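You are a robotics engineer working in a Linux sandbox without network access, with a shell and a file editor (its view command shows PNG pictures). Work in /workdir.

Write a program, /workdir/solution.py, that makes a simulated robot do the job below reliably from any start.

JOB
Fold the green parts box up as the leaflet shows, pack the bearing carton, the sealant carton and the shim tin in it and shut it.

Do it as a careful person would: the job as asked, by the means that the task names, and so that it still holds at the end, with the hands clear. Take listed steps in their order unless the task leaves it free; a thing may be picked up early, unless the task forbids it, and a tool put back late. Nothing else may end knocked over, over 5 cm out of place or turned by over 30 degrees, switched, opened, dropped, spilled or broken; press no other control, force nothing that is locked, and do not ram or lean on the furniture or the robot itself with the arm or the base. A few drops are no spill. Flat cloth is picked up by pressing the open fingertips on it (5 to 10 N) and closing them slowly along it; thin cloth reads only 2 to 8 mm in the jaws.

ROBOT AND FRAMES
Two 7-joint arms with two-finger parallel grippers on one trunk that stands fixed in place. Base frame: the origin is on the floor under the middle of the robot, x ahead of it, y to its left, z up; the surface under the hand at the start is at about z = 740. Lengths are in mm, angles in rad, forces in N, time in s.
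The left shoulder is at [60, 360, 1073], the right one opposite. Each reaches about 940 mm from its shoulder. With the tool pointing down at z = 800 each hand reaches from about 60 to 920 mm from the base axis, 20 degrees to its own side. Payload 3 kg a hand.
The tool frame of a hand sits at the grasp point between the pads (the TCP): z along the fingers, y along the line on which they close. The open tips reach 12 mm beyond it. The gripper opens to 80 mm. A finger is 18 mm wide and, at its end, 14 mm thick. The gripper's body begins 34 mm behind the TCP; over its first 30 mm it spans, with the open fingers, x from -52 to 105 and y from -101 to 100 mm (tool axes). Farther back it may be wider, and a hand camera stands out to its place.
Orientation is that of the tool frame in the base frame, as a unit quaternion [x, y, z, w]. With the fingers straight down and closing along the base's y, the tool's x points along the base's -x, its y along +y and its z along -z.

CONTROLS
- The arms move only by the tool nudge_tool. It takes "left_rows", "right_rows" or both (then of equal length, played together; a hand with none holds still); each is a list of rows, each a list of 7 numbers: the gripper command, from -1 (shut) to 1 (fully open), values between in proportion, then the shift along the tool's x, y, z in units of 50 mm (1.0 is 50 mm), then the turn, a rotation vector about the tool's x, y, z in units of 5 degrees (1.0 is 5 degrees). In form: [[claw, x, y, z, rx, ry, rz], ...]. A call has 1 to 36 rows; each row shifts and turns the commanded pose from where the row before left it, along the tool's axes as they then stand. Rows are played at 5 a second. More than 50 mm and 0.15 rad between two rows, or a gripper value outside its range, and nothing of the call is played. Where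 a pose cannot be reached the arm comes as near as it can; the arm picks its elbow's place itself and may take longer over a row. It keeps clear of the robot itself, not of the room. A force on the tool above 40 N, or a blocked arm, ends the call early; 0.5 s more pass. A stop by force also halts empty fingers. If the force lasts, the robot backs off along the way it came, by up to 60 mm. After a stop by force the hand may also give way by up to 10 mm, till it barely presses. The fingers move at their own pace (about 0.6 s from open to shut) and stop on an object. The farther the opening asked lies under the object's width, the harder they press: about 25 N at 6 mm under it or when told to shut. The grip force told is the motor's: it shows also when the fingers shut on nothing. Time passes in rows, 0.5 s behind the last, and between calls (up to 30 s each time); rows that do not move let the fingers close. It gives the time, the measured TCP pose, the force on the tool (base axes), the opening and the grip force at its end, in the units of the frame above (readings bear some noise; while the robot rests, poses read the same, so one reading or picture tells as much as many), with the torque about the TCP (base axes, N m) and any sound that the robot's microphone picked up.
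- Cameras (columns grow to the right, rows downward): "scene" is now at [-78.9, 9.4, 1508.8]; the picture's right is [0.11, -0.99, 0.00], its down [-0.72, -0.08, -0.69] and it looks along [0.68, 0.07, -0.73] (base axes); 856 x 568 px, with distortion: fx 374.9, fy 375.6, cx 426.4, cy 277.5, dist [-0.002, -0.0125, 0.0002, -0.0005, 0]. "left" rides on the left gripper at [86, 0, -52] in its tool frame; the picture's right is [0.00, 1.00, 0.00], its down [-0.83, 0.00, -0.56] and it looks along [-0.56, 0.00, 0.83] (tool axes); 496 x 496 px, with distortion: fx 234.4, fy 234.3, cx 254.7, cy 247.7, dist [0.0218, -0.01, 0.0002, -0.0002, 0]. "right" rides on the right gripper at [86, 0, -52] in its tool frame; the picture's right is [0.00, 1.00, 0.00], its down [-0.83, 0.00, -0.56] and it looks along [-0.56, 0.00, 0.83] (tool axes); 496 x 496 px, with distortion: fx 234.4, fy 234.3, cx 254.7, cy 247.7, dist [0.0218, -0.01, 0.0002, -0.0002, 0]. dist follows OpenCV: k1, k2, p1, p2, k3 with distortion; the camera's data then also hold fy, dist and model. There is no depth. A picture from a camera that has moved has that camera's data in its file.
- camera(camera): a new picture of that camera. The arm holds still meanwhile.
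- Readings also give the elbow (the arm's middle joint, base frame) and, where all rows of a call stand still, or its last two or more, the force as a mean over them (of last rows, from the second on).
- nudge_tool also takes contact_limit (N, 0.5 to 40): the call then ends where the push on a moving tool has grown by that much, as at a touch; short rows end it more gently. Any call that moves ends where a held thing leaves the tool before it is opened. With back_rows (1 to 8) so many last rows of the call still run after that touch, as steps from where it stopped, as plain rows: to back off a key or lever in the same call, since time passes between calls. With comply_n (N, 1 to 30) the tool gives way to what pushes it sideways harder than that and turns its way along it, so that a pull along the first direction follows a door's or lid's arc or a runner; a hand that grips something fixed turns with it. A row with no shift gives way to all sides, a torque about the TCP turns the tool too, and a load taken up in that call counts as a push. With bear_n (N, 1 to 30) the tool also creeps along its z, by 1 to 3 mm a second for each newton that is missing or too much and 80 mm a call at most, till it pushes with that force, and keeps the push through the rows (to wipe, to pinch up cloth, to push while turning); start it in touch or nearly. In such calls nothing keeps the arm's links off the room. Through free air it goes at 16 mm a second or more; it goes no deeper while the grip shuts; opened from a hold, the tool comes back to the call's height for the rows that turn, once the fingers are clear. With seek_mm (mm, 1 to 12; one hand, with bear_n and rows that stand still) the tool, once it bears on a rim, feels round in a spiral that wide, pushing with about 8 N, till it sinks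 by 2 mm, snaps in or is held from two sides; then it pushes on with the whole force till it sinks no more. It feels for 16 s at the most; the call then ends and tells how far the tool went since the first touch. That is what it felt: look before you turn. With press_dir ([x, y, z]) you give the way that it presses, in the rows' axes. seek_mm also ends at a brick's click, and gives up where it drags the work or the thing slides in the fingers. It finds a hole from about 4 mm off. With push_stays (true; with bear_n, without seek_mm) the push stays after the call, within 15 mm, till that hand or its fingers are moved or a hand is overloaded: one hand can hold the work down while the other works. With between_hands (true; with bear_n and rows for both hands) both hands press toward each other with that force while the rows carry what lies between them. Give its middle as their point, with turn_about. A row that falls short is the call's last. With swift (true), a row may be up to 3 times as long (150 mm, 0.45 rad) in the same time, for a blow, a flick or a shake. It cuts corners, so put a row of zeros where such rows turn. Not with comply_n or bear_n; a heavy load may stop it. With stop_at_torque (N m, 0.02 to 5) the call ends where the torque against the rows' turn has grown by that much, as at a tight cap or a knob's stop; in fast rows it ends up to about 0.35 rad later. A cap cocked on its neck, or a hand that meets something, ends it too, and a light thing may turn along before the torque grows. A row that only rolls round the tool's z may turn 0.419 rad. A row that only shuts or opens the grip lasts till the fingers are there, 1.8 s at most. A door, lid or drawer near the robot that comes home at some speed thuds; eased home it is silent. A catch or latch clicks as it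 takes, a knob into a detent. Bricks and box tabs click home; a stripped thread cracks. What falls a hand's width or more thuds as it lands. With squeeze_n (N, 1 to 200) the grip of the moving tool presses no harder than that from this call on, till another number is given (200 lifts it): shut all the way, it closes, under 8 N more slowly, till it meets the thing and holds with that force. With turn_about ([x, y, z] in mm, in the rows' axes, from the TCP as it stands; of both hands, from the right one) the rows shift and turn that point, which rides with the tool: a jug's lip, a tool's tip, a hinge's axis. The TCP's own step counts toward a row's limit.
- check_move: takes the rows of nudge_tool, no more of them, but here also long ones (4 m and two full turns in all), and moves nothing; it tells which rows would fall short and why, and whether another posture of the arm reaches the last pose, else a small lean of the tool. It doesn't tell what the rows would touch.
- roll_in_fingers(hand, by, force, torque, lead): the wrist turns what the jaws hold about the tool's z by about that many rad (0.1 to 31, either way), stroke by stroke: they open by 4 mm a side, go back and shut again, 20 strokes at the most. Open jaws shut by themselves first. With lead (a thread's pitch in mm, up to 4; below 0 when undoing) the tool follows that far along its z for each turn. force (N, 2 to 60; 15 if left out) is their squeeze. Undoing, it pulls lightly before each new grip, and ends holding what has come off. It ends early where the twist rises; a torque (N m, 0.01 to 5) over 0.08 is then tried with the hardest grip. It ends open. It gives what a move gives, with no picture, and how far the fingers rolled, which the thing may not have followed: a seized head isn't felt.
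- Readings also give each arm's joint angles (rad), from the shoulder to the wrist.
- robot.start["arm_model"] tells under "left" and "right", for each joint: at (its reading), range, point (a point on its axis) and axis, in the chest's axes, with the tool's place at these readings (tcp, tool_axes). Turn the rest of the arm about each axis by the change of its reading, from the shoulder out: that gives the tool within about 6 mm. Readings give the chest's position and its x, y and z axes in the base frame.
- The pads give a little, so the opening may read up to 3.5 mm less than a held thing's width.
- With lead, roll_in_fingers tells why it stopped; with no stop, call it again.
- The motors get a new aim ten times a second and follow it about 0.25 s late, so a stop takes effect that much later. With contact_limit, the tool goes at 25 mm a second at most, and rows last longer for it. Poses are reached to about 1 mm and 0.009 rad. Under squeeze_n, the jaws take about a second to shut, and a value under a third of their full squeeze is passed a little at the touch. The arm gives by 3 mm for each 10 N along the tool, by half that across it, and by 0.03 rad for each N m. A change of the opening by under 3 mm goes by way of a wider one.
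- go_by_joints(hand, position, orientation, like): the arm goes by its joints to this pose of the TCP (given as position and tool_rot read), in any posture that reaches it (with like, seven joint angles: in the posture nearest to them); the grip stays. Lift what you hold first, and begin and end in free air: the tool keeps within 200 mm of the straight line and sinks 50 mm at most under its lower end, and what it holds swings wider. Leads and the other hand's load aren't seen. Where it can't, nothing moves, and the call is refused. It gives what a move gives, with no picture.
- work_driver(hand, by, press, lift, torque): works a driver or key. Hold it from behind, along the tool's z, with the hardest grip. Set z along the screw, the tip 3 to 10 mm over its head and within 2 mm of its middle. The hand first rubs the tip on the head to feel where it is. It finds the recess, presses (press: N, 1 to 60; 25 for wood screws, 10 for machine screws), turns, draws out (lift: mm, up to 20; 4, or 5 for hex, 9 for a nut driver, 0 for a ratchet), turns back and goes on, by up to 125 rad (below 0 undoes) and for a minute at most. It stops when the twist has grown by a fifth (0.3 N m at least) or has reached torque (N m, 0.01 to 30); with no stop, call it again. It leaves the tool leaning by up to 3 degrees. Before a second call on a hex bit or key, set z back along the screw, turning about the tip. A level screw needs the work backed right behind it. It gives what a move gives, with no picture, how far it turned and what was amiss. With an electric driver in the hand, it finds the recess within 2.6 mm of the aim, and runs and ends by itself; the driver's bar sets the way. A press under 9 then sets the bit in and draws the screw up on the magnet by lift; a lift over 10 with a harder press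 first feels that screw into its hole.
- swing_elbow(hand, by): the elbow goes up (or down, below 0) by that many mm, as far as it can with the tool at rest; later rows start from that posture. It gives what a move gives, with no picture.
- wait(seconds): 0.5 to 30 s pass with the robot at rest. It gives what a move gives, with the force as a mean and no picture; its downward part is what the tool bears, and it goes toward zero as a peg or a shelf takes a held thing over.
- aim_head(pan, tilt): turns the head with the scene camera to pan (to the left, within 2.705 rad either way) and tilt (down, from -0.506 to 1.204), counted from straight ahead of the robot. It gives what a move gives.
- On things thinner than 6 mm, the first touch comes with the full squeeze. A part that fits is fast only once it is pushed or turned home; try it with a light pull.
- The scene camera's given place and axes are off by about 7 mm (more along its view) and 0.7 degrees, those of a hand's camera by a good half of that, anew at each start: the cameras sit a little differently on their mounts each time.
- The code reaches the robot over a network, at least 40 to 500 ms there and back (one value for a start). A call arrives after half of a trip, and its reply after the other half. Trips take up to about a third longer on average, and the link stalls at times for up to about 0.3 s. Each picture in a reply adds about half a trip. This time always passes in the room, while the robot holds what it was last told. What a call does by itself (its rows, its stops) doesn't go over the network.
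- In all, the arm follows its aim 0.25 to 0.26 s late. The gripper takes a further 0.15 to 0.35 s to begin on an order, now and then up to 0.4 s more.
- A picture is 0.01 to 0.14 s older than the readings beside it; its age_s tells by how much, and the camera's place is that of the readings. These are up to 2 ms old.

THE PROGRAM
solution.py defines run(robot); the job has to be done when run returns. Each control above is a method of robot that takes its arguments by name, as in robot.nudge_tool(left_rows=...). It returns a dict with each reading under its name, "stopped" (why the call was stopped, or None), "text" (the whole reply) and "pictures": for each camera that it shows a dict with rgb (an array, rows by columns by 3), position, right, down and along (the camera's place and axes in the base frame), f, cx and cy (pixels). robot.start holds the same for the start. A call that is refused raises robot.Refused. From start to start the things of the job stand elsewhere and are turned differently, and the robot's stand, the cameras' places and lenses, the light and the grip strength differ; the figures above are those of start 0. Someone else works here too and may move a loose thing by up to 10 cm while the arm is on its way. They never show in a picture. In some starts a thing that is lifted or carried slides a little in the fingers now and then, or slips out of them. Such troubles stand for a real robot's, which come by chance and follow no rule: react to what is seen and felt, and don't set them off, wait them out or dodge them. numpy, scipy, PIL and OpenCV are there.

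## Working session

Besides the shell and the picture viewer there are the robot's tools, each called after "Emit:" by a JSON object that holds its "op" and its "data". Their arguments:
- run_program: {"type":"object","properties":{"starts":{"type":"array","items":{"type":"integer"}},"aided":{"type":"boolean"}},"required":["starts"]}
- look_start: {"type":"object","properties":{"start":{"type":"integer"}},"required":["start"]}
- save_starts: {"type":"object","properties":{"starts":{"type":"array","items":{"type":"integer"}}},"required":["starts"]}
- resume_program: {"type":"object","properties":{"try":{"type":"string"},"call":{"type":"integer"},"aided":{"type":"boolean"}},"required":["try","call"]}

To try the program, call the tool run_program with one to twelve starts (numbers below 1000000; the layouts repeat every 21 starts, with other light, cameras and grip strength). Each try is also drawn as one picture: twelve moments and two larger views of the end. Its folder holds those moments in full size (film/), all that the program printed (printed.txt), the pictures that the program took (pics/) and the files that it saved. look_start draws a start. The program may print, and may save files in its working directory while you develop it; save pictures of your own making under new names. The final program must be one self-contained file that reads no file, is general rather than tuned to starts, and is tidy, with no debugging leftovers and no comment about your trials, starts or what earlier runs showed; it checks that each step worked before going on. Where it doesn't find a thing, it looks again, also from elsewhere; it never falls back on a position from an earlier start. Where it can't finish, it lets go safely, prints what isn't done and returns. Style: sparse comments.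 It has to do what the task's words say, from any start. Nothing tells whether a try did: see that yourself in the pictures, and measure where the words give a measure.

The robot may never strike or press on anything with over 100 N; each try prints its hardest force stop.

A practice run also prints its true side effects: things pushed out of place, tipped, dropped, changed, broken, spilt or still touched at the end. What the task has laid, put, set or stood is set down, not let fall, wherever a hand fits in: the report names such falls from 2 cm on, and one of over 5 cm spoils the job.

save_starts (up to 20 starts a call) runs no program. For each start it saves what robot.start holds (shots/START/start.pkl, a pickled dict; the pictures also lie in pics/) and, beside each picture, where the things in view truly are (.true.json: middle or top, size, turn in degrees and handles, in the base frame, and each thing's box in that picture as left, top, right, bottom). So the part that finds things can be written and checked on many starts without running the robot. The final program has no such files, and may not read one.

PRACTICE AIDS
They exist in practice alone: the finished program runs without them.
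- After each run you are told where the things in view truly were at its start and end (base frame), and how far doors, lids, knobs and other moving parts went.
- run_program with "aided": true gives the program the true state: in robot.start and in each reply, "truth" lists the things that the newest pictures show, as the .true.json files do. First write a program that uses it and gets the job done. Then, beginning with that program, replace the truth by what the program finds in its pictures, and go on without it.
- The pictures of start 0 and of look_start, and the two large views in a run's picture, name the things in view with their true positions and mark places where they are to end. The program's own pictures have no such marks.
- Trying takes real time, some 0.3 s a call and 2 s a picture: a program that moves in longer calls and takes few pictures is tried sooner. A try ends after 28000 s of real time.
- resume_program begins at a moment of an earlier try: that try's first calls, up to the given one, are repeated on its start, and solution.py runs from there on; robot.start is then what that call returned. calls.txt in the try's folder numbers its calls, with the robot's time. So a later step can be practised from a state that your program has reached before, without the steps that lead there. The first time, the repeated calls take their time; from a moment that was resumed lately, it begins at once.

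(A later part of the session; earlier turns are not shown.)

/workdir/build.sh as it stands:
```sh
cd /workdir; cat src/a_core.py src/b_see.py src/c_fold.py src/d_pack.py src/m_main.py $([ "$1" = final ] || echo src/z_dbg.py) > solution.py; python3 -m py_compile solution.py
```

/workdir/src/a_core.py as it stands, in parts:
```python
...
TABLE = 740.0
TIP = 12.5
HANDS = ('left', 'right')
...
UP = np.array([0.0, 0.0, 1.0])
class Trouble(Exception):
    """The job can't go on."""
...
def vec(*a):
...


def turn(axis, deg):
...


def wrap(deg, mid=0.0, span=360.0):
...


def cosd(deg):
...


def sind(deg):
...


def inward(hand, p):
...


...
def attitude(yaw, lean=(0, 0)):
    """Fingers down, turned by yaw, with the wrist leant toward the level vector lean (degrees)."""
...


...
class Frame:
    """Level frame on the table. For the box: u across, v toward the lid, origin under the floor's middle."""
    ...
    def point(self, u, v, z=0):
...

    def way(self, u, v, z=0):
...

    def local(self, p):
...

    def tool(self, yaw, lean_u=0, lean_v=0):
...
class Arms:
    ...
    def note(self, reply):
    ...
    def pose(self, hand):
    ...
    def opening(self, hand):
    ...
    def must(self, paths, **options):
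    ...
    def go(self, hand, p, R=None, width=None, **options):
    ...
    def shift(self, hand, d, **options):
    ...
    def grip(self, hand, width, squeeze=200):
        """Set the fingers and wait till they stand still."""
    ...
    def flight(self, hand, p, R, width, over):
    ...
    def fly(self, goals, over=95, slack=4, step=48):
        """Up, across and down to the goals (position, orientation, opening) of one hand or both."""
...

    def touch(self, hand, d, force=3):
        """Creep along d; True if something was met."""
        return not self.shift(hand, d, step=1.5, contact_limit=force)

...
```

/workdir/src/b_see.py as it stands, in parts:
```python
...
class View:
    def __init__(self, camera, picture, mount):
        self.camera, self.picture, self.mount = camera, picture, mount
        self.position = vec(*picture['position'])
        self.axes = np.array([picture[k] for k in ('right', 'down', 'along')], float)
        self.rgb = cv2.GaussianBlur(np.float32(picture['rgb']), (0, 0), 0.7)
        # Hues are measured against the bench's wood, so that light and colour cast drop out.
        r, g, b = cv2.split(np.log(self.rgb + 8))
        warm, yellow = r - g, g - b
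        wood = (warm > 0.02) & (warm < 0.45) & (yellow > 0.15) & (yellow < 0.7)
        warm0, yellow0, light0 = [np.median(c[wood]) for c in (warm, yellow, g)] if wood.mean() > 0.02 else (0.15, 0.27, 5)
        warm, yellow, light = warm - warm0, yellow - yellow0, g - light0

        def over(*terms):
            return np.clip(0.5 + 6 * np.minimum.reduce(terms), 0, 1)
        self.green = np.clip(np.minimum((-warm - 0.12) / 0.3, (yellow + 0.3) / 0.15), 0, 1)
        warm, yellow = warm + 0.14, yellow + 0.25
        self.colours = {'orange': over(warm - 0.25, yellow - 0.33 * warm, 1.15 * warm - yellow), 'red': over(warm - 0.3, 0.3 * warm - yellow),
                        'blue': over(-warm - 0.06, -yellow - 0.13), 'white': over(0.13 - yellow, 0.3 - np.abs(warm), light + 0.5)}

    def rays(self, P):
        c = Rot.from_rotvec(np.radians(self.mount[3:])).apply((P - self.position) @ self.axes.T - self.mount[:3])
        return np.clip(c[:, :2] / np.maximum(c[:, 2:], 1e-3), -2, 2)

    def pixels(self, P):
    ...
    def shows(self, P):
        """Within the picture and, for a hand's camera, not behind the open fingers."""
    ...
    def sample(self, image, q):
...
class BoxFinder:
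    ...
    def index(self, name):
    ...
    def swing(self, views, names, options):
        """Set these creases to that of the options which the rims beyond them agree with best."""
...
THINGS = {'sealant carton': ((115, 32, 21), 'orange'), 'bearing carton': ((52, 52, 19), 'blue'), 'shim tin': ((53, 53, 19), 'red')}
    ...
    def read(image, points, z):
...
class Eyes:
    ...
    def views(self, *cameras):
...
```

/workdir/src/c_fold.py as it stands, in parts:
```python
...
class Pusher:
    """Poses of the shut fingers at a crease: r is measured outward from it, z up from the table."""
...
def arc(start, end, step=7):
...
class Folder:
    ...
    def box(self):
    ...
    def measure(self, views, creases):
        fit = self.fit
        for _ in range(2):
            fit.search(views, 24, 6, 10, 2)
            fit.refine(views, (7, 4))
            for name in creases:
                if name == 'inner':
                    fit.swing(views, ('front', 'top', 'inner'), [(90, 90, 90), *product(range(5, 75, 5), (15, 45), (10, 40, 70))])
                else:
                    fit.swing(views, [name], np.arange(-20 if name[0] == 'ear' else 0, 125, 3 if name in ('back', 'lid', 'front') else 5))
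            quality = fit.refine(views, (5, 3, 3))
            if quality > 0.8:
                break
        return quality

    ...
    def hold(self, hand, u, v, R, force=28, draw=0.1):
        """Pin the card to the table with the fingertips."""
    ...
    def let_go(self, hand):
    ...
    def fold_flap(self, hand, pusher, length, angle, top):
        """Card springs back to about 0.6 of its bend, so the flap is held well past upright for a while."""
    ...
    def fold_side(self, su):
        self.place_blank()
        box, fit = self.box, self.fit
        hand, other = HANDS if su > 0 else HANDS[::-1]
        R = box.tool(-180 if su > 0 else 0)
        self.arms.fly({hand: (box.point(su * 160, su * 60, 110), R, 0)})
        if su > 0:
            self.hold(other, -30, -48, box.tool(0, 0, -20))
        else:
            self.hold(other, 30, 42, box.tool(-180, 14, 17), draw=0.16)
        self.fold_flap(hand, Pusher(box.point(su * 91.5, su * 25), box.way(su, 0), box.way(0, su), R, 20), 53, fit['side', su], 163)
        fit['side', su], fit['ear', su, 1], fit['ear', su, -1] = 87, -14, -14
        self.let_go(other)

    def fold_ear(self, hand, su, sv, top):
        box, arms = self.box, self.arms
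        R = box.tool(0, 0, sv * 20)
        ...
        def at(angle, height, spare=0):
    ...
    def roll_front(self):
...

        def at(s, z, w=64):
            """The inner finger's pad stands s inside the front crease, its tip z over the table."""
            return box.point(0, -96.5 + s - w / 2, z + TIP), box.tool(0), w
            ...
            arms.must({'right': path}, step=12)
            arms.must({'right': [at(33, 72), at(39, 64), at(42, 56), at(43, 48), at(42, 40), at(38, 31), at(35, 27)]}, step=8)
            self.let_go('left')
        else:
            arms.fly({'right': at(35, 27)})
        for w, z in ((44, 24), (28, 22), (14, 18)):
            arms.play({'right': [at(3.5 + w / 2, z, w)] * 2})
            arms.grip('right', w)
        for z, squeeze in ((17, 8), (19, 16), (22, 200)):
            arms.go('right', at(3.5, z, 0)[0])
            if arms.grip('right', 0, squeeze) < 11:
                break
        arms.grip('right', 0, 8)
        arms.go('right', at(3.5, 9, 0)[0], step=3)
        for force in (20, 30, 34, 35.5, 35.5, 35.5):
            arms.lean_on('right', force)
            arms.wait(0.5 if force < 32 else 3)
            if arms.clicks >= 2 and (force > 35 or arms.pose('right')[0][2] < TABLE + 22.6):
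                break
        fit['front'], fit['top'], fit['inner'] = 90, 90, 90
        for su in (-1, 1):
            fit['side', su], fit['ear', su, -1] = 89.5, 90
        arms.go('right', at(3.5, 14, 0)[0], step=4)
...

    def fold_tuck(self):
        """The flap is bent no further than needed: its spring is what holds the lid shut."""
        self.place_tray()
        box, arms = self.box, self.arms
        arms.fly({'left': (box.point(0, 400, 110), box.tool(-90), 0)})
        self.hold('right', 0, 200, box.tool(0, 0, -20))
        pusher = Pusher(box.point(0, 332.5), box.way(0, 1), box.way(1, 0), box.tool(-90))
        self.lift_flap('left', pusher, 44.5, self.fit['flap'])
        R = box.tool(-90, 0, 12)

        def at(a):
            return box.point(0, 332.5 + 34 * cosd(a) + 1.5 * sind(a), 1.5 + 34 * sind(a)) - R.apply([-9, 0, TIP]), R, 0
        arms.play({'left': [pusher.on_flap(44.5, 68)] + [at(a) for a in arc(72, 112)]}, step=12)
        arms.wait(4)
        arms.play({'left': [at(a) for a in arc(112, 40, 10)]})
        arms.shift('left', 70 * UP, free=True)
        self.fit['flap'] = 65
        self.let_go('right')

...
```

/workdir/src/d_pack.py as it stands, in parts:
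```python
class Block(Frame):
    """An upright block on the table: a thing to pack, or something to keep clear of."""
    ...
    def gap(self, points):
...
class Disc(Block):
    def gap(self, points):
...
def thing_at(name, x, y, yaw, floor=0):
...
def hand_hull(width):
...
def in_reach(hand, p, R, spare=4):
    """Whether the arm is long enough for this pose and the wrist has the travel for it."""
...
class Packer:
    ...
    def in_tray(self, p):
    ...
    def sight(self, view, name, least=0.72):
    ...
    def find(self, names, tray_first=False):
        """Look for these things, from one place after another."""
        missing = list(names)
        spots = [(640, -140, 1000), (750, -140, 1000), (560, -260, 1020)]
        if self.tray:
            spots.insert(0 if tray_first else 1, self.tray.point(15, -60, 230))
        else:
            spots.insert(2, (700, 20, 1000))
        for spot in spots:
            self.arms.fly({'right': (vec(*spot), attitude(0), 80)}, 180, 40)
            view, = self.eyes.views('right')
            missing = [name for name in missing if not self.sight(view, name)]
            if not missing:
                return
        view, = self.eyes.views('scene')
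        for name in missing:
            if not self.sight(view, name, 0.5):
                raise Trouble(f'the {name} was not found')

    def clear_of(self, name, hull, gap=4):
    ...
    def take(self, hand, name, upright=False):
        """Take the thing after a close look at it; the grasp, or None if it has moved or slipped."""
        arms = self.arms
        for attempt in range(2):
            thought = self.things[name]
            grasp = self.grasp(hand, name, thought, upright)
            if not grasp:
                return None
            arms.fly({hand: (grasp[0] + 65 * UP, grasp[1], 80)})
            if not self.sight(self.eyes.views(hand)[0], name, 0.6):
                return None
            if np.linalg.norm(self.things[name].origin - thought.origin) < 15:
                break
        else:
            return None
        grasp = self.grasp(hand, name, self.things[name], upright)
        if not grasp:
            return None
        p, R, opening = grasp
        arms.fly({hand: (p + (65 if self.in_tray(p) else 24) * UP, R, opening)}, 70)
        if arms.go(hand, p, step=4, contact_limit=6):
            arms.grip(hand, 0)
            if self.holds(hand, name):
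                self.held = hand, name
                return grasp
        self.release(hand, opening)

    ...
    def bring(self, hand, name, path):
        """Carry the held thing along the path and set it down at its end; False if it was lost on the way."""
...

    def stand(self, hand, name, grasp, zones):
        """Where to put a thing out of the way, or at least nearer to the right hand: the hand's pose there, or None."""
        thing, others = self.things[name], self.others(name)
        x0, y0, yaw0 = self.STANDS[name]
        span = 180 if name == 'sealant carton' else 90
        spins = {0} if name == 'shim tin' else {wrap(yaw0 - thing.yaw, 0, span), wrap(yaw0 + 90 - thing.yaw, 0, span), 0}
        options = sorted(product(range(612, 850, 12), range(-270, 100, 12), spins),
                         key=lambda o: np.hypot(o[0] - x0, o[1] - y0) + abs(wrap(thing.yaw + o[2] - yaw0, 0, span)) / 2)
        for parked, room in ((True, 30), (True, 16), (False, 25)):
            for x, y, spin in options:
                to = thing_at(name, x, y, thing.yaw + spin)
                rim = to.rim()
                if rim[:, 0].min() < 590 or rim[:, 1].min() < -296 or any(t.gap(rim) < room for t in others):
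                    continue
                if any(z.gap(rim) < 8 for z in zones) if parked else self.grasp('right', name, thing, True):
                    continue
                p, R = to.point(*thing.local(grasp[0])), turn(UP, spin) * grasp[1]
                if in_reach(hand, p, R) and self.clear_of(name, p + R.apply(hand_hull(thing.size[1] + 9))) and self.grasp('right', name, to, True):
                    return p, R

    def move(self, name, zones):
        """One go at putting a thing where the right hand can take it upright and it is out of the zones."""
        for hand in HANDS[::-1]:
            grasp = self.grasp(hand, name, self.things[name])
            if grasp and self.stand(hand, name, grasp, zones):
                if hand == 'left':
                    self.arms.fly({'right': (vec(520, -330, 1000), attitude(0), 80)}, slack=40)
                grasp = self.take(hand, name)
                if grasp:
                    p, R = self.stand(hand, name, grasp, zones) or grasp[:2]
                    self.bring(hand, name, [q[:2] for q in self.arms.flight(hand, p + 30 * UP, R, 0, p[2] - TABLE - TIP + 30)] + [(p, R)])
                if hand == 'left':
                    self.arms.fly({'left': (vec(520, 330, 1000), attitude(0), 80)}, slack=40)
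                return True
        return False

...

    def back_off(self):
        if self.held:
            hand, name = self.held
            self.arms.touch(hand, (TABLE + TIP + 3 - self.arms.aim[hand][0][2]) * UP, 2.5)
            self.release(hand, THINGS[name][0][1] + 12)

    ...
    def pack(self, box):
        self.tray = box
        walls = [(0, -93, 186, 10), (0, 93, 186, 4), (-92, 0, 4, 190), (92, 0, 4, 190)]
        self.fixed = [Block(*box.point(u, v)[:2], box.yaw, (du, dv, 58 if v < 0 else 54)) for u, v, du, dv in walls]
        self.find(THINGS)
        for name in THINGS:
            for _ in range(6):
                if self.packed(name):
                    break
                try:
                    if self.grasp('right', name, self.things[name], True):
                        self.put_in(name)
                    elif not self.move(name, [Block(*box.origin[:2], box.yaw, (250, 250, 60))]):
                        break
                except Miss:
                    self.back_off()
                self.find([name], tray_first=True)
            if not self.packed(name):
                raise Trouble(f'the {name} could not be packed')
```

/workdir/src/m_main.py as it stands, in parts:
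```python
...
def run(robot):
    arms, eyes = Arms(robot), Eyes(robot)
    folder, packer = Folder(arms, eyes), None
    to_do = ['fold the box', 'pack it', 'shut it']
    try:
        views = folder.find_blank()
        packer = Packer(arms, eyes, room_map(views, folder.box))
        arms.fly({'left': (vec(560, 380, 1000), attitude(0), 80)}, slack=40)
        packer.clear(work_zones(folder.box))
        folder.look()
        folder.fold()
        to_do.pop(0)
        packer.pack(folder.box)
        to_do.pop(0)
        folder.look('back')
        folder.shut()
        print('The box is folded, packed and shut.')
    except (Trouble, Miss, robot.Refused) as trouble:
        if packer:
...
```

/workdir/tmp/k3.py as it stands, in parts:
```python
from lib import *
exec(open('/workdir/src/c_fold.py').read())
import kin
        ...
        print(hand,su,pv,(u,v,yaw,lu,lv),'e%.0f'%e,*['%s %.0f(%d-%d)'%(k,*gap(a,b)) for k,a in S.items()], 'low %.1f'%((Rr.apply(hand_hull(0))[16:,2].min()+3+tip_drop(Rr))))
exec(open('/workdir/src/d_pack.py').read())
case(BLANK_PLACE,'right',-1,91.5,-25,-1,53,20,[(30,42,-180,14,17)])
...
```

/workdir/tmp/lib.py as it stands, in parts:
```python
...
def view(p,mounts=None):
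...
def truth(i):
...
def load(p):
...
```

```bash
cd /workdir && cat tmp/t13.py; echo ----; cat tmp/t3.py; echo ---; head -c 1500 tmp/a.txt; echo; ls runs | tail -12; cat tmp/lib.py
```

```text
from lib import *
import re
for run in sorted(glob.glob('runs/03[68]_start*')):
    st=int(run.split('start')[1]); T=truth(st%21); d=load(run+'/look01.pkl'); M={**d['M'],'scene':np.zeros(6)}
    fs=[p for p in sorted(glob.glob(run+'/pics/*.png'))][12:]
    n0=int(os.path.basename(fs[0])[:3]) if (os:=__import__('os')) else 0
    for p in fs:
        if int(os.path.basename(p)[:3])>n0+10: break
        v=view(p,M); out=[]
        for n in THINGS:
            r=find_thing(v,n); span={'s':180,'b':90}[n[0]]
            e=np.array(r[1:])-[*T[n]['centre'][:2],T[n]['yaw']]; e[2]=wrap(e[2],0,span)*(n!='shim tin')
            out.append('%.2f(%4.0f %4.0f %3.0f)'%(r[0],*e) if r[0] else '-'*19)
        print(p[5:].ljust(34),*out)
----
from lib import *
maps=[]
for i in range(20):
    t=time.time(); T=truth(i); out=[]
    vs=[view(p) for p in sorted(glob.glob(f'shots/{i}/pics/*.png'))]
    for v in vs[1:]:
        for n in THINGS:
            r=find_thing(v,n); span={'s':180,'b':90}[n[0]]
            e=np.array(r[1:])-[*T[n]['centre'][:2],T[n]['yaw']]; e[2]=wrap(e[2],0,span)*(n!='shim tin')
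            out.append('%.2f(%3.0f %3.0f %2.0f)'%(r[0],*e))
    print(i,*out,'%.1f'%(time.time()-t))
---
036_start10/pics/019_right.png     0.90(  -2   -2   1) 0.98(   4   -2  -0) 1.00(   3   -2  -0)
036_start10/pics/021_right.png     0.92(   2   -3   1) ------------------- -------------------
036_start3/pics/018_right.png      0.96(  -0    1  -1) 0.80(   1   -2   1) 0.97(   3   -0   0)
036_start3/pics/020_right.png      0.74(  -3    2  -4) 0.99(   0    0   1) -------------------
036_start5/pics/017_scene.png      0.76(   1    9   1) 0.89(   7    7   3) 0.87(  10    9  -0)
036_start5/pics/018_left.png       0.88( -19   18  -2) 0.96(  -0   -1   0) -------------------
036_start5/pics/019_right.png      0.90(  -2    1  -0) 0.64(   4    1  -4) -------------------
036_start5/pics/022_left.png       ------------------- ------------------- -------------------
036_start5/pics/023_right.png      0.95(  -3    2  -2) 0.60(   1   -1   1) -------------------
036_start5/pics/025_left.png       0.99( -13   51   3) ------------------- 0.51(  -2  -10  -0)
036_start5/pics/027_right.png      0.35( -13   62  86) 0.97(  -2    2  -1) -------------------
038_start0/pics/019_right.png      0.93(   2   -1  -1) ------------------- 1.00(   2   -0  -0)
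038_start0/pics/021_right.png      0.96(   2   -1  -0) ------------------- 0.67(   1   -0  -0)
038_start0/pics/024_right.png      0.94(   2   -1  -0) 0.84(   0   -3   2) 1.00(   2   -1  -0)
038_start0/pics/026_right.png      0.97(   2    0  -1) ------------------- -------------------
038_start10/pics/019_right.png     0.90(  -3   -1   1) 0.98(   3   -1  -0) 
035_start10
036_start10
036_start3
036_start5
037_start10
037_start5
038_start0
038_start10
038_start12
038_start18
038_start3
038_start5
import json,glob,sys,time,pickle
sys.path.insert(0,'/workdir/tmp')
from mont import mont
exec(''.join(open('/workdir/src/'+f).read() for f in ('a_core.py','b_see.py')))
np.set_printoptions(precision=1,suppress=True,linewidth=200)
def pic(p):
    p=p.replace('.png',''); c=json.load(open(p+'.json')); c['rgb']=cv2.imread(p+'.png')[...,::-1].copy(); return c
def view(p,mounts=None):
    cam=p.replace('.png','').split('_')[-1]
    return View(cam,pic(p),mounts[cam] if mounts else np.zeros(6))
def truth(i):
    T={}
    for f in glob.glob(f'/workdir/shots/{i}/pics/*.true.json'):
        d=json.load(open(f)); d=d if isinstance(d,list) else d.get('things',d)
        for t in d: T[t['name']]=t
    return T
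def draw(F,v,s=2,win=2):
    im=cv2.resize(v.picture['rgb'][...,::-1],None,fx=s,fy=s,interpolation=cv2.INTER_CUBIC)
    pick,q,n,off=F.match(F.state,v,win)
    for a,o in zip(q,off):
        cv2.circle(im,tuple(int(x) for x in (a+0.5)*s*16),22,(0,0,255) if not abs(o)<1.3 else (255,0,255) if abs(o)>0.6 else (0,255,255),-1,cv2.LINE_AA,4)
    return im
def load(p):
    d=pickle.load(open(p,'rb')); M={}
    d['views']=[View(c,{**q,'rgb':cv2.imdecode(q['rgb'],1)},M.setdefault(c,m)) for c,q,m in d['views']]; d['M']=M
    return d
```

```bash
cd /workdir && cat > tmp/t14.py <<'EOF'
from lib import *
import os
def rel(v):
    r,g,b=cv2.split(np.log(v.rgb+8)); warm,yellow=r-g,g-b
    wood=(warm>0.02)&(warm<0.45)&(yellow>0.15)&(yellow<0.7)
    w0,y0,l0=[np.median(c[wood]) for c in (warm,yellow,g)]
    return warm-w0,yellow-y0,g-l0,(w0,y0,l0)
crops=[]
for run in sorted(glob.glob('runs/03[68]_start*')):
    st=int(run.split('start')[1]); T=truth(st%21); d=load(run+'/look01.pkl'); M={**d['M'],'scene':np.zeros(6)}
    fs=[p for p in sorted(glob.glob(run+'/pics/*right.png'))]
    for p in fs[5:7]:
        v=view(p,M); t=T['sealant carton']
        f=Frame(*t['centre'][:2],t['yaw'])
        P=np.array([f.point(a,b,21) for a in range(-50,51,2) for b in range(-12,13,2)])
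        if not v.shows(P).all(): continue
        w,y,l,z=rel(v); q=v.pixels(P); W,Y,L=[v.sample(c,q) for c in (w,y,l)]
        k=W>np.percentile(W,60)
        print(p[5:].ljust(34),'wood %.2f %.2f %.2f'%z,'orange w %.2f y %.2f l %.2f'%tuple(np.median(c[k]) for c in (W,Y,L)), 'low w %.2f y %.2f l %.2f'%tuple(np.median(c[W<np.percentile(W,15)]) for c in (W,Y,L)))
        c=q.mean(0).astype(int); im=cv2.copyMakeBorder(v.picture['rgb'][...,::-1],90,90,90,90,0)[c[1]:c[1]+180,c[0]:c[0]+180]; crops.append(im)
while len(crops)%6: crops.append(crops[0]*0)
cv2.imwrite('tmp/m.png',np.vstack([np.hstack(crops[i:i+6]) for i in range(0,len(crops),6)]))
EOF
python3 tmp/t14.py
```

```text
036_start10/pics/019_right.png     wood 0.14 0.27 5.16 orange w 0.28 y 0.17 l -0.07 low w -0.10 y -0.21 l 0.37
036_start10/pics/021_right.png     wood 0.16 0.29 4.86 orange w 0.38 y 0.17 l 0.02 low w -0.14 y -0.26 l 0.61
036_start3/pics/018_right.png      wood 0.12 0.23 5.22 orange w 0.34 y 0.15 l -0.26 low w -0.10 y -0.22 l 0.24
036_start5/pics/019_right.png      wood 0.21 0.30 5.09 orange w 0.25 y 0.13 l 0.01 low w -0.16 y -0.22 l 0.43
036_start5/pics/023_right.png      wood 0.21 0.30 5.08 orange w 0.31 y 0.15 l -0.07 low w -0.19 y -0.23 l 0.47
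038_start0/pics/019_right.png      wood 0.14 0.26 5.15 orange w 0.29 y 0.17 l -0.04 low w -0.12 y -0.23 l 0.41
038_start0/pics/021_right.png      wood 0.14 0.26 5.17 orange w 0.41 y 0.23 l -0.33 low w -0.11 y -0.21 l 0.34
038_start10/pics/019_right.png     wood 0.14 0.27 5.16 orange w 0.30 y 0.17 l -0.09 low w -0.10 y -0.21 l 0.37
038_start10/pics/022_right.png     wood 0.16 0.29 4.91 orange w 0.40 y 0.20 l -0.03 low w -0.14 y -0.27 l 0.63
038_start12/pics/019_right.png     wood 0.22 0.30 4.96 orange w 0.37 y 0.24 l -0.11 low w -0.11 y -0.21 l 0.42
038_start12/pics/021_right.png     wood 0.23 0.31 4.89 orange w 0.55 y 0.53 l -0.53 low w -0.12 y -0.20 l 0.20
038_start18/pics/019_right.png     wood 0.20 0.28 5.23 orange w 0.16 y -0.01 l -0.04 low w -0.20 y -0.28 l 0.34
038_start3/pics/019_right.png      wood 0.12 0.23 5.25 orange w 0.33 y 0.15 l -0.26 low w -0.10 y -0.22 l 0.24
038_start5/pics/019_right.png      wood 0.21 0.31 5.07 orange w 0.31 y 0.13 l -0.05 low w -0.17 y -0.23 l 0.46
038_start5/pics/021_right.png      wood 0.22 0.31 4.99 orange w 0.50 y 0.41 l -0.44 low w -0.12 y -0.20 l 0.30
```

View /workdir/tmp/m.png

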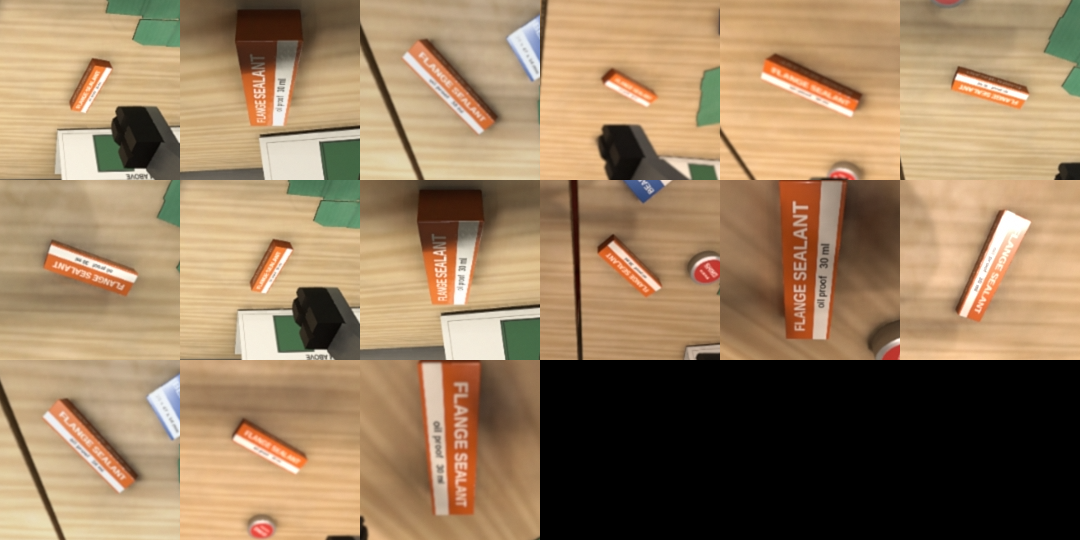

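```bash
cd /workdir && python3 - <<'EOF'
p='src/b_see.py'; s=open(p).read()
old=s[s.index("        warm, yellow = warm + 0.14, yellow + 0.25"):s.index("    def rays(self, P):")]
new='''        orange = np.maximum(over(warm - 0.25, yellow - 0.02), over(warm - 0.11, yellow + 0.2 - 0.33 * warm, warm - yellow - 0.06))
        self.colours = {'orange': orange, 'red': over(warm - 0.16, 0.3 * warm - yellow - 0.21), 'blue': over(-warm - 0.2, -yellow - 0.38),
                        'white': over(-yellow - 0.12, 0.3 - np.abs(warm + 0.14), light + 0.5)}

'''
open(p,'w').write(s.replace(old,new))
EOF
python3 tmp/t13.py > tmp/b.txt; paste -d'|' <(cut -c1-14,20-32,35-100 tmp/a.txt) <(cut -c35-100 tmp/b.txt) | grep -v scene | head -40
```

```text
036_start10/pi9_right.png   0.90(  -2   -2   1) 0.98(   4   -2  -0) 1.00(   3   -2  -0)| 0.82(  -1   -2   1) 0.98(   4   -2  -0) 0.99(   3   -1  -0)
036_start10/pi1_right.png   0.92(   2   -3   1) ------------------- -------------------| 0.92(   3   -2   1) ------------------- -------------------
036_start3/pic_right.png    0.96(  -0    1  -1) 0.80(   1   -2   1) 0.97(   3   -0   0)| 0.87(  -1    2  -0) 0.87(   1   -2   1) 0.96(   2   -0   0)
036_start3/pic_right.png    0.74(  -3    2  -4) 0.99(   0    0   1) -------------------| 0.70(  -4    5  -8) 0.98(   0    0   1) -------------------
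036_start5/pic_left.png     0.88( -19   18  -2) 0.96(  -0   -1   0) -------------------| 0.85( -19   18  -1) 0.94(  -0   -1  -0) -------------------
036_start5/pic_right.png    0.90(  -2    1  -0) 0.64(   4    1  -4) -------------------| 0.86(  -1   -0  -1) 0.64(   3    1   7) 0.25(-421 -214  -0)
036_start5/pic_left.png     ------------------- ------------------- -------------------| ------------------- ------------------- -------------------
036_start5/pic_right.png    0.95(  -3    2  -2) 0.60(   1   -1   1) -------------------| 0.91(  -2    1  -2) 0.87(  -0   -1   0) -------------------
036_start5/pic_left.png     0.99( -13   51   3) ------------------- 0.51(  -2  -10  -0)| 0.99( -13   52   2) 0.91(  -0   -1  -4) 0.45(   1  -16  -0)
036_start5/pic_right.png    0.35( -13   62  86) 0.97(  -2    2  -1) -------------------| 0.34( -11   64  82) 0.97(  -2    2  -1) -------------------
038_start0/pic_right.png    0.93(   2   -1  -1) ------------------- 1.00(   2   -0  -0)| 0.92(   2   -0  -0) 0.97(   3    2  -0) 1.00(   2   -1  -0)
038_start0/pic_right.png    0.96(   2   -1  -0) ------------------- 0.67(   1   -0  -0)| 0.92(   2   -1  -0) ------------------- 0.66(   2   -1  -0)
038_start0/pic_right.png    0.94(   2   -1  -0) 0.84(   0   -3   2) 1.00(   2   -1  -0)| 0.91(   2   -0  -1) 0.89(   2   -1   1) 1.00(   2   -1  -0)
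038_start0/pic_right.png    0.97(   2    0  -1) ------------------- -------------------| 0.89(   0    0  -0) ------------------- -------------------
038_start10/pi9_right.png   0.90(  -3   -1   1) 0.98(   3   -1  -0) 1.00(   2   -0  -0)| 0.83(  -1   -2   1) 0.98(   3   -1  -0) 1.00(   2   -0  -0)
038_start10/pi2_right.png   0.91(   2   -2   1) ------------------- -------------------| 0.92(   3   -1   1) ------------------- -------------------
038_start12/pi9_right.png   0.93(   1   -1   1) 0.94(   1    1   4) 1.00(   1    2  -0)| 0.92(   1    0   1) 0.89(   1    1   4) 1.00(   1    2  -0)
038_start12/pi1_right.png   0.95(   2    0   0) 0.41(   3    1  -1) -------------------| 0.86(   2    1   1) 0.43(   3    0  -1) -------------------
038_start18/pi9_right.png   0.49(   7    0   1) 0.92(   4    0   1) 1.00(   1    1   0)| 0.95(   1    2   1) 0.91(   4    0   1) 1.00(   1    1   0)
038_start18/pi1_right.png   ------------------- 0.98(   3    1   1) 1.00(   1    2   0)| ------------------- 0.97(   3    1   1) 1.00(   1    2   0)
038_start18/pi4_right.png   ------------------- 0.88(   3   -2   1) 1.00(   1   -0   0)| 0.41(  28   -7   4) 0.88(   3   -2   2) 1.00(   1   -0   0)
038_start18/pi6_right.png   0.93(   1    2  -0) ------------------- 1.00(   2    1   0)| 0.94(   1    2  -0) ------------------- 0.99(   1    1   0)
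038_start18/pi9_right.png   ------------------- 0.78(  -1   -1  -1) -------------------| ------------------- 0.79(  -1   -1  -0) -------------------
038_start3/pic_right.png    0.96(  -1    2  -0) 0.79(   1   -2   1) 0.97(   2    0   0)| 0.87(  -2    3   0) 0.88(   1   -2   1) 0.96(   2    0   0)
038_start3/pic_right.png    0.75(  -4    2  -4) 0.99(  -1   -0   2) -------------------| 0.71(  -6    5  -9) 0.99(  -1   -0   1) -------------------
038_start5/pic_right.png    0.95(  -2    0  -1) 0.98(   1    2   1) 0.99(   1   -2  -0)| 0.93(  -2    0  -1) 1.00(   1    2   1) 0.97(   1   -2  -0)
038_start5/pic_right.png    0.95(  -1    1  -0) ------------------- -------------------| 0.93(  -0    0  -1) ------------------- -------------------
```

```bash
cd /workdir && python3 - <<'EOF'
p='src/c_fold.py'; s=open(p).read()
def rep(a,b):
    global s
    assert s.count(a)==1,a
    s=s.replace(a,b)
old=s[s.index("        def at(s, z, w=64):"):s.index("        for z, squeeze in ((17, 8)")]
new='''        def at(s, z, w=44, lean=0):
            """The inner finger's pad stands s inside the front crease, its tip z over the table."""
            R = box.tool(0, 0, -lean)
            return box.point(0, -96.5 + s, z) - R.apply([0, w / 2, TIP]), R, w
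        if fit['front'] < 80:
            arms.clicks = 0
            arms.fly({'right': at(-110, 100)})
            self.hold('left', 0, 125, box.tool(-90, 0, 12), 24)
            if fit['top'] + fit['inner'] < 60:
                path = [at(-105, 60)] + [at(108 * cosd(180 - a) - 16, 108 * sind(a) - 14) for a in arc(50, 90, 8)]
                path += [at(42 * cosd(a) - 10, 57 + 42 * sind(a)) for a in arc(80, 35, 10)] + [at(27, 72), at(31, 64), at(33, 56)]
            else:
                # The wall is hooked over already: the outer finger raises it first.
                path = [at(-70, 85, 76, 30), at(-20, 64, 76, 30), at(62, 78, 76, 30)] + [at(36, 63, 44, 30)] * 5
            arms.must({'right': path + [at(34, 48), at(33, 43)]}, step=9)
            self.let_go('left')
        else:
            arms.fly({'right': at(33, 43)})
        for s, z, w, narrower in ((33, 43, 44, 35), (25, 33, 35, 25), (17, 24, 25, 14)):
            arms.go('right', *at(s, z, w), step=5)
            if arms.grip('right', narrower) > 28 + narrower / 3:
                raise Miss
'''
rep(old,new)
rep("""            if arms.grip('right', 0, squeeze) < 11:
                break
""","""            if arms.grip('right', 0, squeeze) < 11:
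                break
        if arms.opening('right') > 20:
            raise Miss
""")
old=s[s.index("        R = box.tool(-180 if su > 0 else 0)\n        self.arms.fly({'left': (box.point(su * 160, 330"):s.index("    def fold_tuck")]
new='''        hand, other = HANDS if su > 0 else HANDS[::-1]
        R = box.tool(-180 if su > 0 else 0)
        self.arms.fly({hand: (box.point(su * 160, 255 + su * 75, 110), R, 0)})
        if su > 0:
            self.hold(other, -48, 228, box.tool(0, -10, -21))
        else:
            self.hold(other, 45, 285, box.tool(-180, 20, 20), draw=0.16)
        pusher = Pusher(box.point(su * 87.4, 256 + su * 24), box.way(su, 0), box.way(0, su), R, 10)
        self.fold_flap(hand, pusher, 44, angle, 158 if angle < 70 else 163)
        self.fit['wing', su] = 90
        self.let_go(other)

'''
rep(old,new)
rep("""                else:
                    fit.swing(views, [name], np.arange(-20 if name[0] == 'ear' else 0, 125, 3 if name in ('back', 'lid', 'front') else 5))
""","""                elif name == 'front':
                    fit.swing(views, ('front', 'top', 'inner'), [(0, 0, 0), *product(range(3, 75, 3), [17], [6])])
                else:
                    fit.swing(views, [name], np.arange(-20 if name[0] == 'ear' else 0, 125, 3 if name in ('back', 'lid') else 5))
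""")
rep("product(range(5, 75, 5), (15, 45), (10, 40, 70))","product(range(5, 75, 5), (15, 45), (10, 40, 70))")
open(p,'w').write(s)

p='src/d_pack.py'; s=open(p).read()
rep("""        spots = [(640, -140, 1000), (750, -140, 1000), (560, -260, 1020)]
""","""        spots = [(640, -140, 1000), (500, -130, 1000), (750, -140, 1000), (560, -260, 1020)]
""")
rep("spots.insert(2, (700, 20, 1000))","spots.insert(3, (700, 20, 1000))")
rep("""            self.arms.fly({'right': (vec(*spot), attitude(0), 80)}, 180, 40)
""","""            self.arms.retire('right', vec(*spot))
""")
rep("self.arms.fly({'right': (vec(520, -330, 1000), attitude(0), 80)}, slack=40)","self.arms.retire('right', vec(520, -330, 1000))")
rep("self.arms.fly({'left': (vec(520, 330, 1000), attitude(0), 80)}, slack=40)","self.arms.retire('left', vec(520, 330, 1000))")
open(p,'w').write(s)
EOF
grep -n "joint" runs/038_start18/printed.txt | head; tail -n 30 runs/038_start18/printed.txt | cut -c1-220; cat runs/038_start0/printed.txt | cut -c1-200; cat tmp/ll.py
```

```text
8:  ! t78 right hand out of reach, approached as far as the arm can: row 8 (row 8: joint 5, 6 at its end (1 is at the shoulder); short by 3.0 mm and 0.07 rad)
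9:  ! t80 right hand out of reach, approached as far as the arm can: row 2 (row 2: joint 5, 6 at its end (1 is at the shoulder); short by 3.0 mm and 0.07 rad)
11:  ! t82 right hand out of reach, approached as far as the arm can: row 1 (row 1: joint 5, 6 at its end (1 is at the shoulder); short by 17.0 mm and 0.0 rad)
t16 L1 q0.86 [663.  396.5  -1. ] err [1.  0.5 0. ] 
  mounts [-3.0, -0.21, -4.7, 0.05, 0.15, -0.49] [2.35, 5.24, -8.66, -0.12, 0.24, -0.72]
  unseen sealant carton 0.49 [604.0, -45.0, 750.0]
  unseen sealant carton 0.00 [604.0, -45.0, 750.0]
  unseen sealant carton 0.00 [604.0, -45.0, 750.0]
t60 take bear right [869.1 -36.7 759.4] lean [-39.5   6.4] 52.0
  brought True [ 744.  -246.   759.4]
  ! t78 right hand out of reach, approached as far as the arm can: row 8 (row 8: joint 5, 6 at its end (1 is at the shoulder); short by 3.0 mm and 0.07 rad)
  ! t80 right hand out of reach, approached as far as the arm can: row 2 (row 2: joint 5, 6 at its end (1 is at the shoulder); short by 3.0 mm and 0.07 rad)
  MISS [('run', 1269), ('clear', 1187), ('find', 1059), ('fly', 211)]
  ! t82 right hand out of reach, approached as far as the arm can: row 1 (row 1: joint 5, 6 at its end (1 is at the shoulder); short by 17.0 mm and 0.0 rad)
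Not done: fold the box, pack it, shut it (a move fell short).
t13 L1 q0.97 [684.1 203.7 -16. ] err [1.1 0.7 0. ] 
  mounts [2.32, 0.93, 2.45, 0.57, -0.09, -0.27] [2.59, 1.92, 6.77, -0.31, 0.3, -0.36]
  unseen bearing carton 0.00 [581.0, -30.0, 749.0]
  unseen bearing carton 0.00 [581.0, -30.0, 749.0]
t43 take seal right [766.7 -95.  760.5] lean [-0. -0.] 31.3
  brought True [ 672.  -234.   760.5]
  unseen bearing carton 0.00 [581.0, -30.0, 749.0]
  unseen bearing carton 0.00 [581.0, -30.0, 749.0]
t75 take shim right [ 615.6 -153.8  760.5] lean [-0. -0.] 52.3
  brought True [ 792.  -246.   760.5]
  unseen bearing carton 0.00 [581.0, -30.0, 749.0]
  unseen bearing carton 0.00 [581.0, -30.0, 749.0]
Not done: fold the box, pack it, shut it (there is no room to fold: the bearing carton could not be moved).
import json,sys,numpy as np
np.set_printoptions(precision=1,suppress=True,linewidth=220)
L=[json.loads(l) for l in open(sys.argv[1]+'/log.txt')]
a,b=float(sys.argv[2]),float(sys.argv[3])
for r in L:
    if a<=r['t']<=b:
        print('t%.0f'%r['t'],*[' '.join([h[0].upper(),str(np.array(r[h+'_position'])),str(np.array(r[h+'_force'])),'w%.0f'%r[h+'_grip_width']]) for h in('left','right')],'STOP' if r['stopped'] else '')
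```

```bash
cd /workdir && python3 - <<'EOF'
import json,numpy as np
np.set_printoptions(precision=2,suppress=True,linewidth=200)
L=[json.loads(l) for l in open('runs/038_start18/log.txt')]
for r in L:
    if r['t']>20: print('t%.0f'%r['t'],np.array(r['right_position']),np.array(r['right_joint angles']),np.array(r['right_elbow']))
import pickle
d=pickle.load(open('shots/0/start.pkl','rb'))
m=d['arm_model']['right']; print(m.keys() if isinstance(m,dict) else m)
print([j['range'] for j in m['joints']] if 'joints' in m else m)
EOF
```

```text
t27 [646.5  78.9 939.9] [ 0.25  0.79  0.55  1.35 -0.43  1.11 -1.76] [ 313.  -252.3 1246.1]
t32 [ 640.9 -140.   999.6] [ 0.22  0.29  0.15  1.88 -0.05  0.98  0.39] [ 220.  -310.8 1353.2]
t36 [ 748.9 -141.6 1000. ] [ 0.21  0.62  0.12  1.36 -0.07  1.16  0.35] [ 303.1 -295.9 1282. ]
t39 [ 700.4   18.3 1000.5] [ 0.43  0.7   0.16  1.22 -0.11  1.22  0.58] [ 295.5 -236.9 1260.6]
t43 [ 561.2 -260.4 1021.6] [ 0.14 -0.05  0.06  2.26  0.    0.93  0.2 ] [ 124.4 -345.2 1392.3]
t51 [873.5 -36.  825.3] [ 0.36  1.24  0.06  0.91 -1.03  0.46 -1.84] [ 363.  -239.8 1097. ]
t54 [869.2 -37.4 781.9] [ 0.34  1.37  0.13  0.77 -0.94  0.55 -1.95] [ 363.5 -237.4 1058.9]
t56 [869.6 -36.  759.6] [ 0.35  1.46  0.13  0.66 -0.92  0.56 -1.98] [ 358.4 -239.6 1023.6]
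t58 [869.9 -36.4 760.1] [ 0.35  1.46  0.13  0.66 -0.92  0.56 -1.98] [ 359.  -239.5 1025.1]
t60 [869.9 -36.4 760.1] [ 0.35  1.46  0.13  0.66 -0.92  0.56 -1.98] [ 359.  -239.5 1025.1]
t62 [869.8 -37.8 789.9] [ 0.34  1.34  0.13  0.8  -0.93  0.55 -1.94] [ 363.1 -239.5 1065.1]
t63 [ 828.4 -105.2  789.4] [ 0.3   1.06 -0.01  1.31 -1.11  0.28 -1.72] [ 363.4 -267.9 1156.4]
t65 [ 786.4 -177.8  789.4] [ 0.32  0.92 -0.19  1.55 -1.4   0.04 -1.46] [ 351.2 -281.5 1200.6]
t67 [ 743.7 -245.6  789.1] [ 0.17  0.83 -0.11  1.62 -2.2  -0.   -0.82] [ 347.3 -319.7 1227.5]
t68 [ 744.  -246.4  788.8] [ 0.17  0.83 -0.11  1.62 -2.2  -0.   -0.82] [ 347.3 -319.7 1227.5]
t69 [ 744.5 -246.   774.5] [ 0.14  0.86 -0.07  1.6  -2.24  0.02 -0.8 ] [ 352.7 -326.5 1216.6]
t72 [ 744.3 -247.2  760.3] [ 0.12  0.89 -0.04  1.58 -2.27  0.04 -0.79] [ 355.1 -328.5 1207. ]
t74 [ 743.9 -246.3  760.1] [ 0.12  0.89 -0.04  1.58 -2.26  0.04 -0.79] [ 356.9 -328.1 1205.5]
t76 [ 745.6 -248.6  834.8] [ 0.31  0.76 -0.3   1.66 -2.   -0.11 -0.94] [ 329.1 -302.4 1250.8]
t78 [ 723.5 -226.1  946.8] [ 0.57  0.73 -0.5   1.36 -2.85 -0.57  0.67] [ 305.3 -251.2 1259.3]
t80 [ 719.6 -224.3  946.6] [ 0.59  0.73 -0.53  1.37 -2.83 -0.58  0.73] [ 304.5 -245.9 1260.7]
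t80 [ 719.7 -224.   946.4] [ 0.59  0.73 -0.53  1.37 -2.83 -0.58  0.73] [ 304.5 -245.9 1260.7]
t82 [ 719.7 -223.8  948.9] [ 0.59  0.73 -0.53  1.37 -2.83 -0.58  0.73] [ 304.5 -245.9 1260.7]
dict_keys(['at', 'range', 'point', 'axis', 'slides', 'tcp', 'tool_axes'])
{'at': [0.19652, 0.25325, 0.07749, 1.91532, -0.02339, 0.97389, 0.28484], 'range': [[-2.86234, 2.86234], [-1.72788, 1.72788], [-2.86234, 2.86234], [0.10472, 3.03687], [-2.86234, 2.86234], [-0.57596, 3.12414], [-3.64774, 2.07694]], 'point': [[60.0, -360.0, 0.0], [60.0, -360.0, 0.0], [137.7, -344.5, 305.9], [214.5, -322.7, 285.3], [564.4, -222.3, 137.7], [564.4, -222.3, 137.7], [648.8, -197.6, 30.7]], 'axis': [[0.0, 0.0, 1.0], [-0.1953, 0.9807, 0.0], [0.2458, 0.0489, 0.9681], [-0.2682, 0.9632, 0.0194], [0.7938, 0.2324, -0.5621], [-0.2809, 0.9597, 0.0], [0.0, 0.0, -1.0]], 'slides': [False, False, False, False, False, False, False], 'tcp': [648.8, -197.6, -69.3], 'tool_axes': [[-1.0, 0.0, 0.0], [0.0, 1.0, 0.0], [0.0, 0.0, -1.0]]}
```

```bash
cd /workdir && python3 - <<'EOF'
def rep(a,b):
    global s
    assert s.count(a)==1,a
    s=s.replace(a,b)
p='src/a_core.py'; s=open(p).read()
rep('''    def touch(self, hand, d, force=3):''','''    def retire(self, hand, p):
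        """Take the open hand to a place high over the bench, by its joints if the wrist has wound up."""
        if abs(self.reply[hand + '_joint angles'][4]) < 1.5:
            with suppress(Miss):
                return self.fly({hand: (p, attitude(0), 80)}, 180, 40)
        self.shift(hand, max(TABLE + 200 - self.aim[hand][0][2], 5) * UP, width=80)
        with suppress(self.robot.Refused):
            self.note(self.robot.go_by_joints(hand=hand, position=p.tolist(), orientation=[0, 1, 0, 0], like=[0, 0.3, 0, 1.9, 0, 1, 0]))
        self.aim[hand], self.readings[hand] = self.pose(hand), 1

    def touch(self, hand, d, force=3):''')
open(p,'w').write(s)
p='src/d_pack.py'; s=open(p).read()
old=s[s.index("    def stand(self, hand"):s.index("    def back_off(self):")]
new='''    def astray(self, name, x, y, yaw):
        """How far this is from the thing's own stand beside the work."""
        x0, y0, yaw0 = self.STANDS[name]
        return np.hypot(x - x0, y - y0) + abs(wrap(yaw - yaw0, 0, 180 if name == 'sealant carton' else 90)) / 2 * (name != 'shim tin')

    def stand(self, hand, name, grasp, zones):
        """Where to put a thing out of the way, or at least nearer to the right hand: (cost, the hand's pose there) or None."""
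        thing, others = self.things[name], self.others(name)
        span = 180 if name == 'sealant carton' else 90
        spins = {0} if name == 'shim tin' else {wrap(-thing.yaw, 0, span), wrap(90 - thing.yaw, 0, span), 0}
        options = sorted((self.astray(name, x, y, thing.yaw + spin), x, y, spin) for x, y, spin in product(range(612, 850, 12), range(-270, 100, 12), spins))
        for parked, room in ((True, 30), (True, 16), (False, 25)):
            for cost, x, y, spin in options:
                to = thing_at(name, x, y, thing.yaw + spin)
                rim = to.rim()
                if rim[:, 0].min() < 590 or rim[:, 1].min() < -296 or any(t.gap(rim) < room for t in others):
                    continue
                if any(z.gap(rim) < 8 for z in zones) if parked else self.grasp('right', name, thing, True):
                    continue
                p, R = to.point(*thing.local(grasp[0])), turn(UP, spin) * grasp[1]
                if in_reach(hand, p, R) and self.clear_of(name, p + R.apply(hand_hull(thing.size[1] + 9))) and self.grasp('right', name, to, True):
                    return cost, (p, R)

    def moves(self, names, zones):
        """(cost, hand, name) for each of these things that a hand can put in a better place; the best first."""
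        found = []
        for name in names:
            for hand in HANDS[::-1]:
                grasp = self.grasp(hand, name, self.things[name])
                stand = grasp and self.stand(hand, name, grasp, zones)
                if stand:
                    found.append((stand[0], hand, name))
                    break
        return sorted(found)

    def move(self, hand, name, zones):
        arms = self.arms
        if hand == 'left':
            arms.retire('right', vec(520, -330, 1000))
        grasp = self.take(hand, name)
        if grasp:
            _, (p, R) = self.stand(hand, name, grasp, zones) or (0, grasp[:2])
            self.bring(hand, name, [q[:2] for q in arms.flight(hand, p + 30 * UP, R, 0, p[2] - TABLE - TIP + 30)] + [(p, R)])
        if hand == 'left':
            arms.retire('left', vec(520, 330, 1000))

    def make_way(self, names, zones):
        """Move one of these things or, where none can be moved, another that takes up their room."""
        moves = self.moves(names, zones)
        moves = moves or [(cost, hand, name) for cost, hand, name in self.moves([n for n in THINGS if not self.in_tray(self.things[n].origin)], zones)
                          if cost + 20 < self.astray(name, *self.things[name].origin[:2], self.things[name].yaw)]
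        if not moves:
            raise Trouble(f'the {names[0]} lies where it cannot be moved')
        self.move(*moves[0][1:], zones)

    def clear(self, zones):
        """Make room for folding."""
        for _ in range(12):
            self.find(THINGS)
            names = [n for n, t in self.things.items() if min(z.gap(t.rim()) for z in zones) < 0 or not self.grasp('right', n, t, True)]
            if not names:
                return
            try:
                self.make_way(names, zones)
            except Miss:
                self.back_off()
        raise Trouble('no room could be made for folding')

'''
rep(old,new)
rep("""                    elif not self.move(name, [Block(*box.origin[:2], box.yaw, (250, 250, 60))]):
                        break
""","""                    else:
                        self.make_way([name], [Block(*box.origin[:2], box.yaw, (250, 250, 60))])
""")
rep("""            if not self.sight(self.eyes.views(hand)[0], name, 0.6):
                return None
""","""            if not self.sight(self.eyes.views(hand)[0], name, 0.6):
                # Glare may hide the colours, so it is looked at from farther back as well.
                arms.shift(hand, 70 * UP + 60 * inward(hand, grasp[0]), free=True)
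                if not self.sight(self.eyes.views(hand)[0], name, 0.6):
                    return None
""")
open(p,'w').write(s)
p='src/m_main.py'; s=open(p).read()
rep("arms.fly({'left': (vec(560, 380, 1000), attitude(0), 80)}, slack=40)","arms.retire('left', vec(560, 380, 1000))")
open(p,'w').write(s)
EOF
sh build.sh; cat tmp/mock.py | head -70
```

```text
from lib import *
exec(''.join(open('/workdir/src/'+f).read() for f in ('c_fold.py','d_pack.py','m_main.py')))
def SHOW(*a): pass
import inspect
class Rob:
    class Refused(Exception): pass
    def __init__(s,i):
        s.i=i; T=truth(i); s.T=T; s.t=0; s.calls=0; s.bad=set(); s.moves=[]
        s.P={'left':(vec(480,293,998),DOWN),'right':(vec(648,-197,1003),DOWN)}; s.w={'left':80,'right':80}; s.f={h:[0,0,0] for h in HANDS}
        s.items={n:[*T[n]['centre'][:2],T[n]['yaw']] for n in THINGS}; s.held=None; s.start=s.rep()
    def rep(s,**k):
        r=dict(text='',stopped=None,t=s.t,**k)
        for h in HANDS: r.update({h+'_position':s.P[h][0].tolist(),h+'_tool_rot':s.P[h][1].as_quat().tolist(),h+'_grip_width':s.w[h],h+'_force':s.f[h]})
        return r
    def wait(s,seconds): s.t+=seconds; return s.rep(heard='click, click')
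    def nudge_tool(s,**k):
        s.calls+=1; names=[f.function for f in inspect.stack()[1:9]]
        for h in HANDS:
            rows=k.get(h+'_rows')
            if not rows: continue
            assert 1<=len(rows)<=36; n=len(rows)
            for r in rows:
                assert np.linalg.norm(r[1:4])<=1 and np.radians(np.linalg.norm(r[4:])*5)<=0.15 and -1<=r[0]<=1,(r,names)
                p,R=s.P[h]; s.P[h]=(p+R.apply(vec(*r[1:4])*50),R*Rot.from_rotvec(np.radians(vec(*r[4:])*5)))
                p,R=s.P[h]; axis=R.apply(UP); d=np.append(SHOULDER[h],1073)-(p-207*axis); al=d@axis
                e=np.hypot(al,np.linalg.norm(d-al*axis)-88)-719
                roll=wrap(yaw_and_lean(h,R)[0]-np.degrees(np.arctan2(-d[1],-d[0]))-(45 if h=='right' else -45))
                who=[x for x in names if x not in('play','go','fly','must','shift','<lambda>','achieve','stay','grip')][:2]
                if e>0 or abs(roll)>158: s.bad.add((h[0],*who,'reach' if e>0 else 'roll'))
            s.w[h]=(r[0]+1)*40
            s.f[h]=[0,0,k['bear_n']] if k.get('push_stays') else [0,0,35] if 'lean_on' in names else [0,0,0]
            if r[0]==-1:
                if 'take' in names and not s.held:
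                    nm=min(s.items,key=lambda n:np.linalg.norm(s.items[n][:2]-p[:2])); it=s.items[nm]
                    s.held=(h,nm,R.inv().apply(vec(*it[:2],750)-p),it[2]-yaw_and_lean(h,R)[0],R,it[2]); s.moves.append(h[0]+nm[2]+'%.0f'%np.linalg.norm(yaw_and_lean(h,R)[1]))
                if s.held and s.held[0]==h:
                    s.w[h]=THINGS[s.held[1]][0][1]; s.items[s.held[1]]=[*(p+R.apply(s.held[2]))[:2],s.held[5]+np.degrees((R*s.held[4].inv()).as_rotvec()[2])]
                if 'drag' in names or 'roll_front' in names: s.w[h]=9
                if 'raise_back' in names and h=='left': s.w[h]=2.5
            elif s.held and s.held[0]==h: s.held=None
        s.t+=n*0.2+1
        return s.rep()
def fb(self):
    r=self.arms.robot; b=r.T['green parts box']; self.fit.state[:3]=*b['centre'][:2],b['yaw']
    return [view(p) for p in sorted(glob.glob(f'shots/{r.i}/pics/*.png')) if 'scene' not in p]
Folder.find_blank=fb
Eyes.views=lambda self,*c:[None]*len(c)
BoxFinder.search=BoxFinder.swing=lambda *a:None; BoxFinder.refine=lambda *a:1
def sight(self,view,name,least=0):
    it=self.arms.robot.items[name]; self.things[name]=thing_at(name,*it,3*self.in_tray(vec(*it[:2],740))); return True
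Packer.sight=sight
for i in map(int,sys.argv[1:]) if sys.argv[1:] else range(20):
    r=Rob(i); t=time.time(); print(i,end=' '); run(r); print('   ',r.calls,int(r.t),'%.0fs'%(time.time()-t),r.moves,sorted(r.bad))
```

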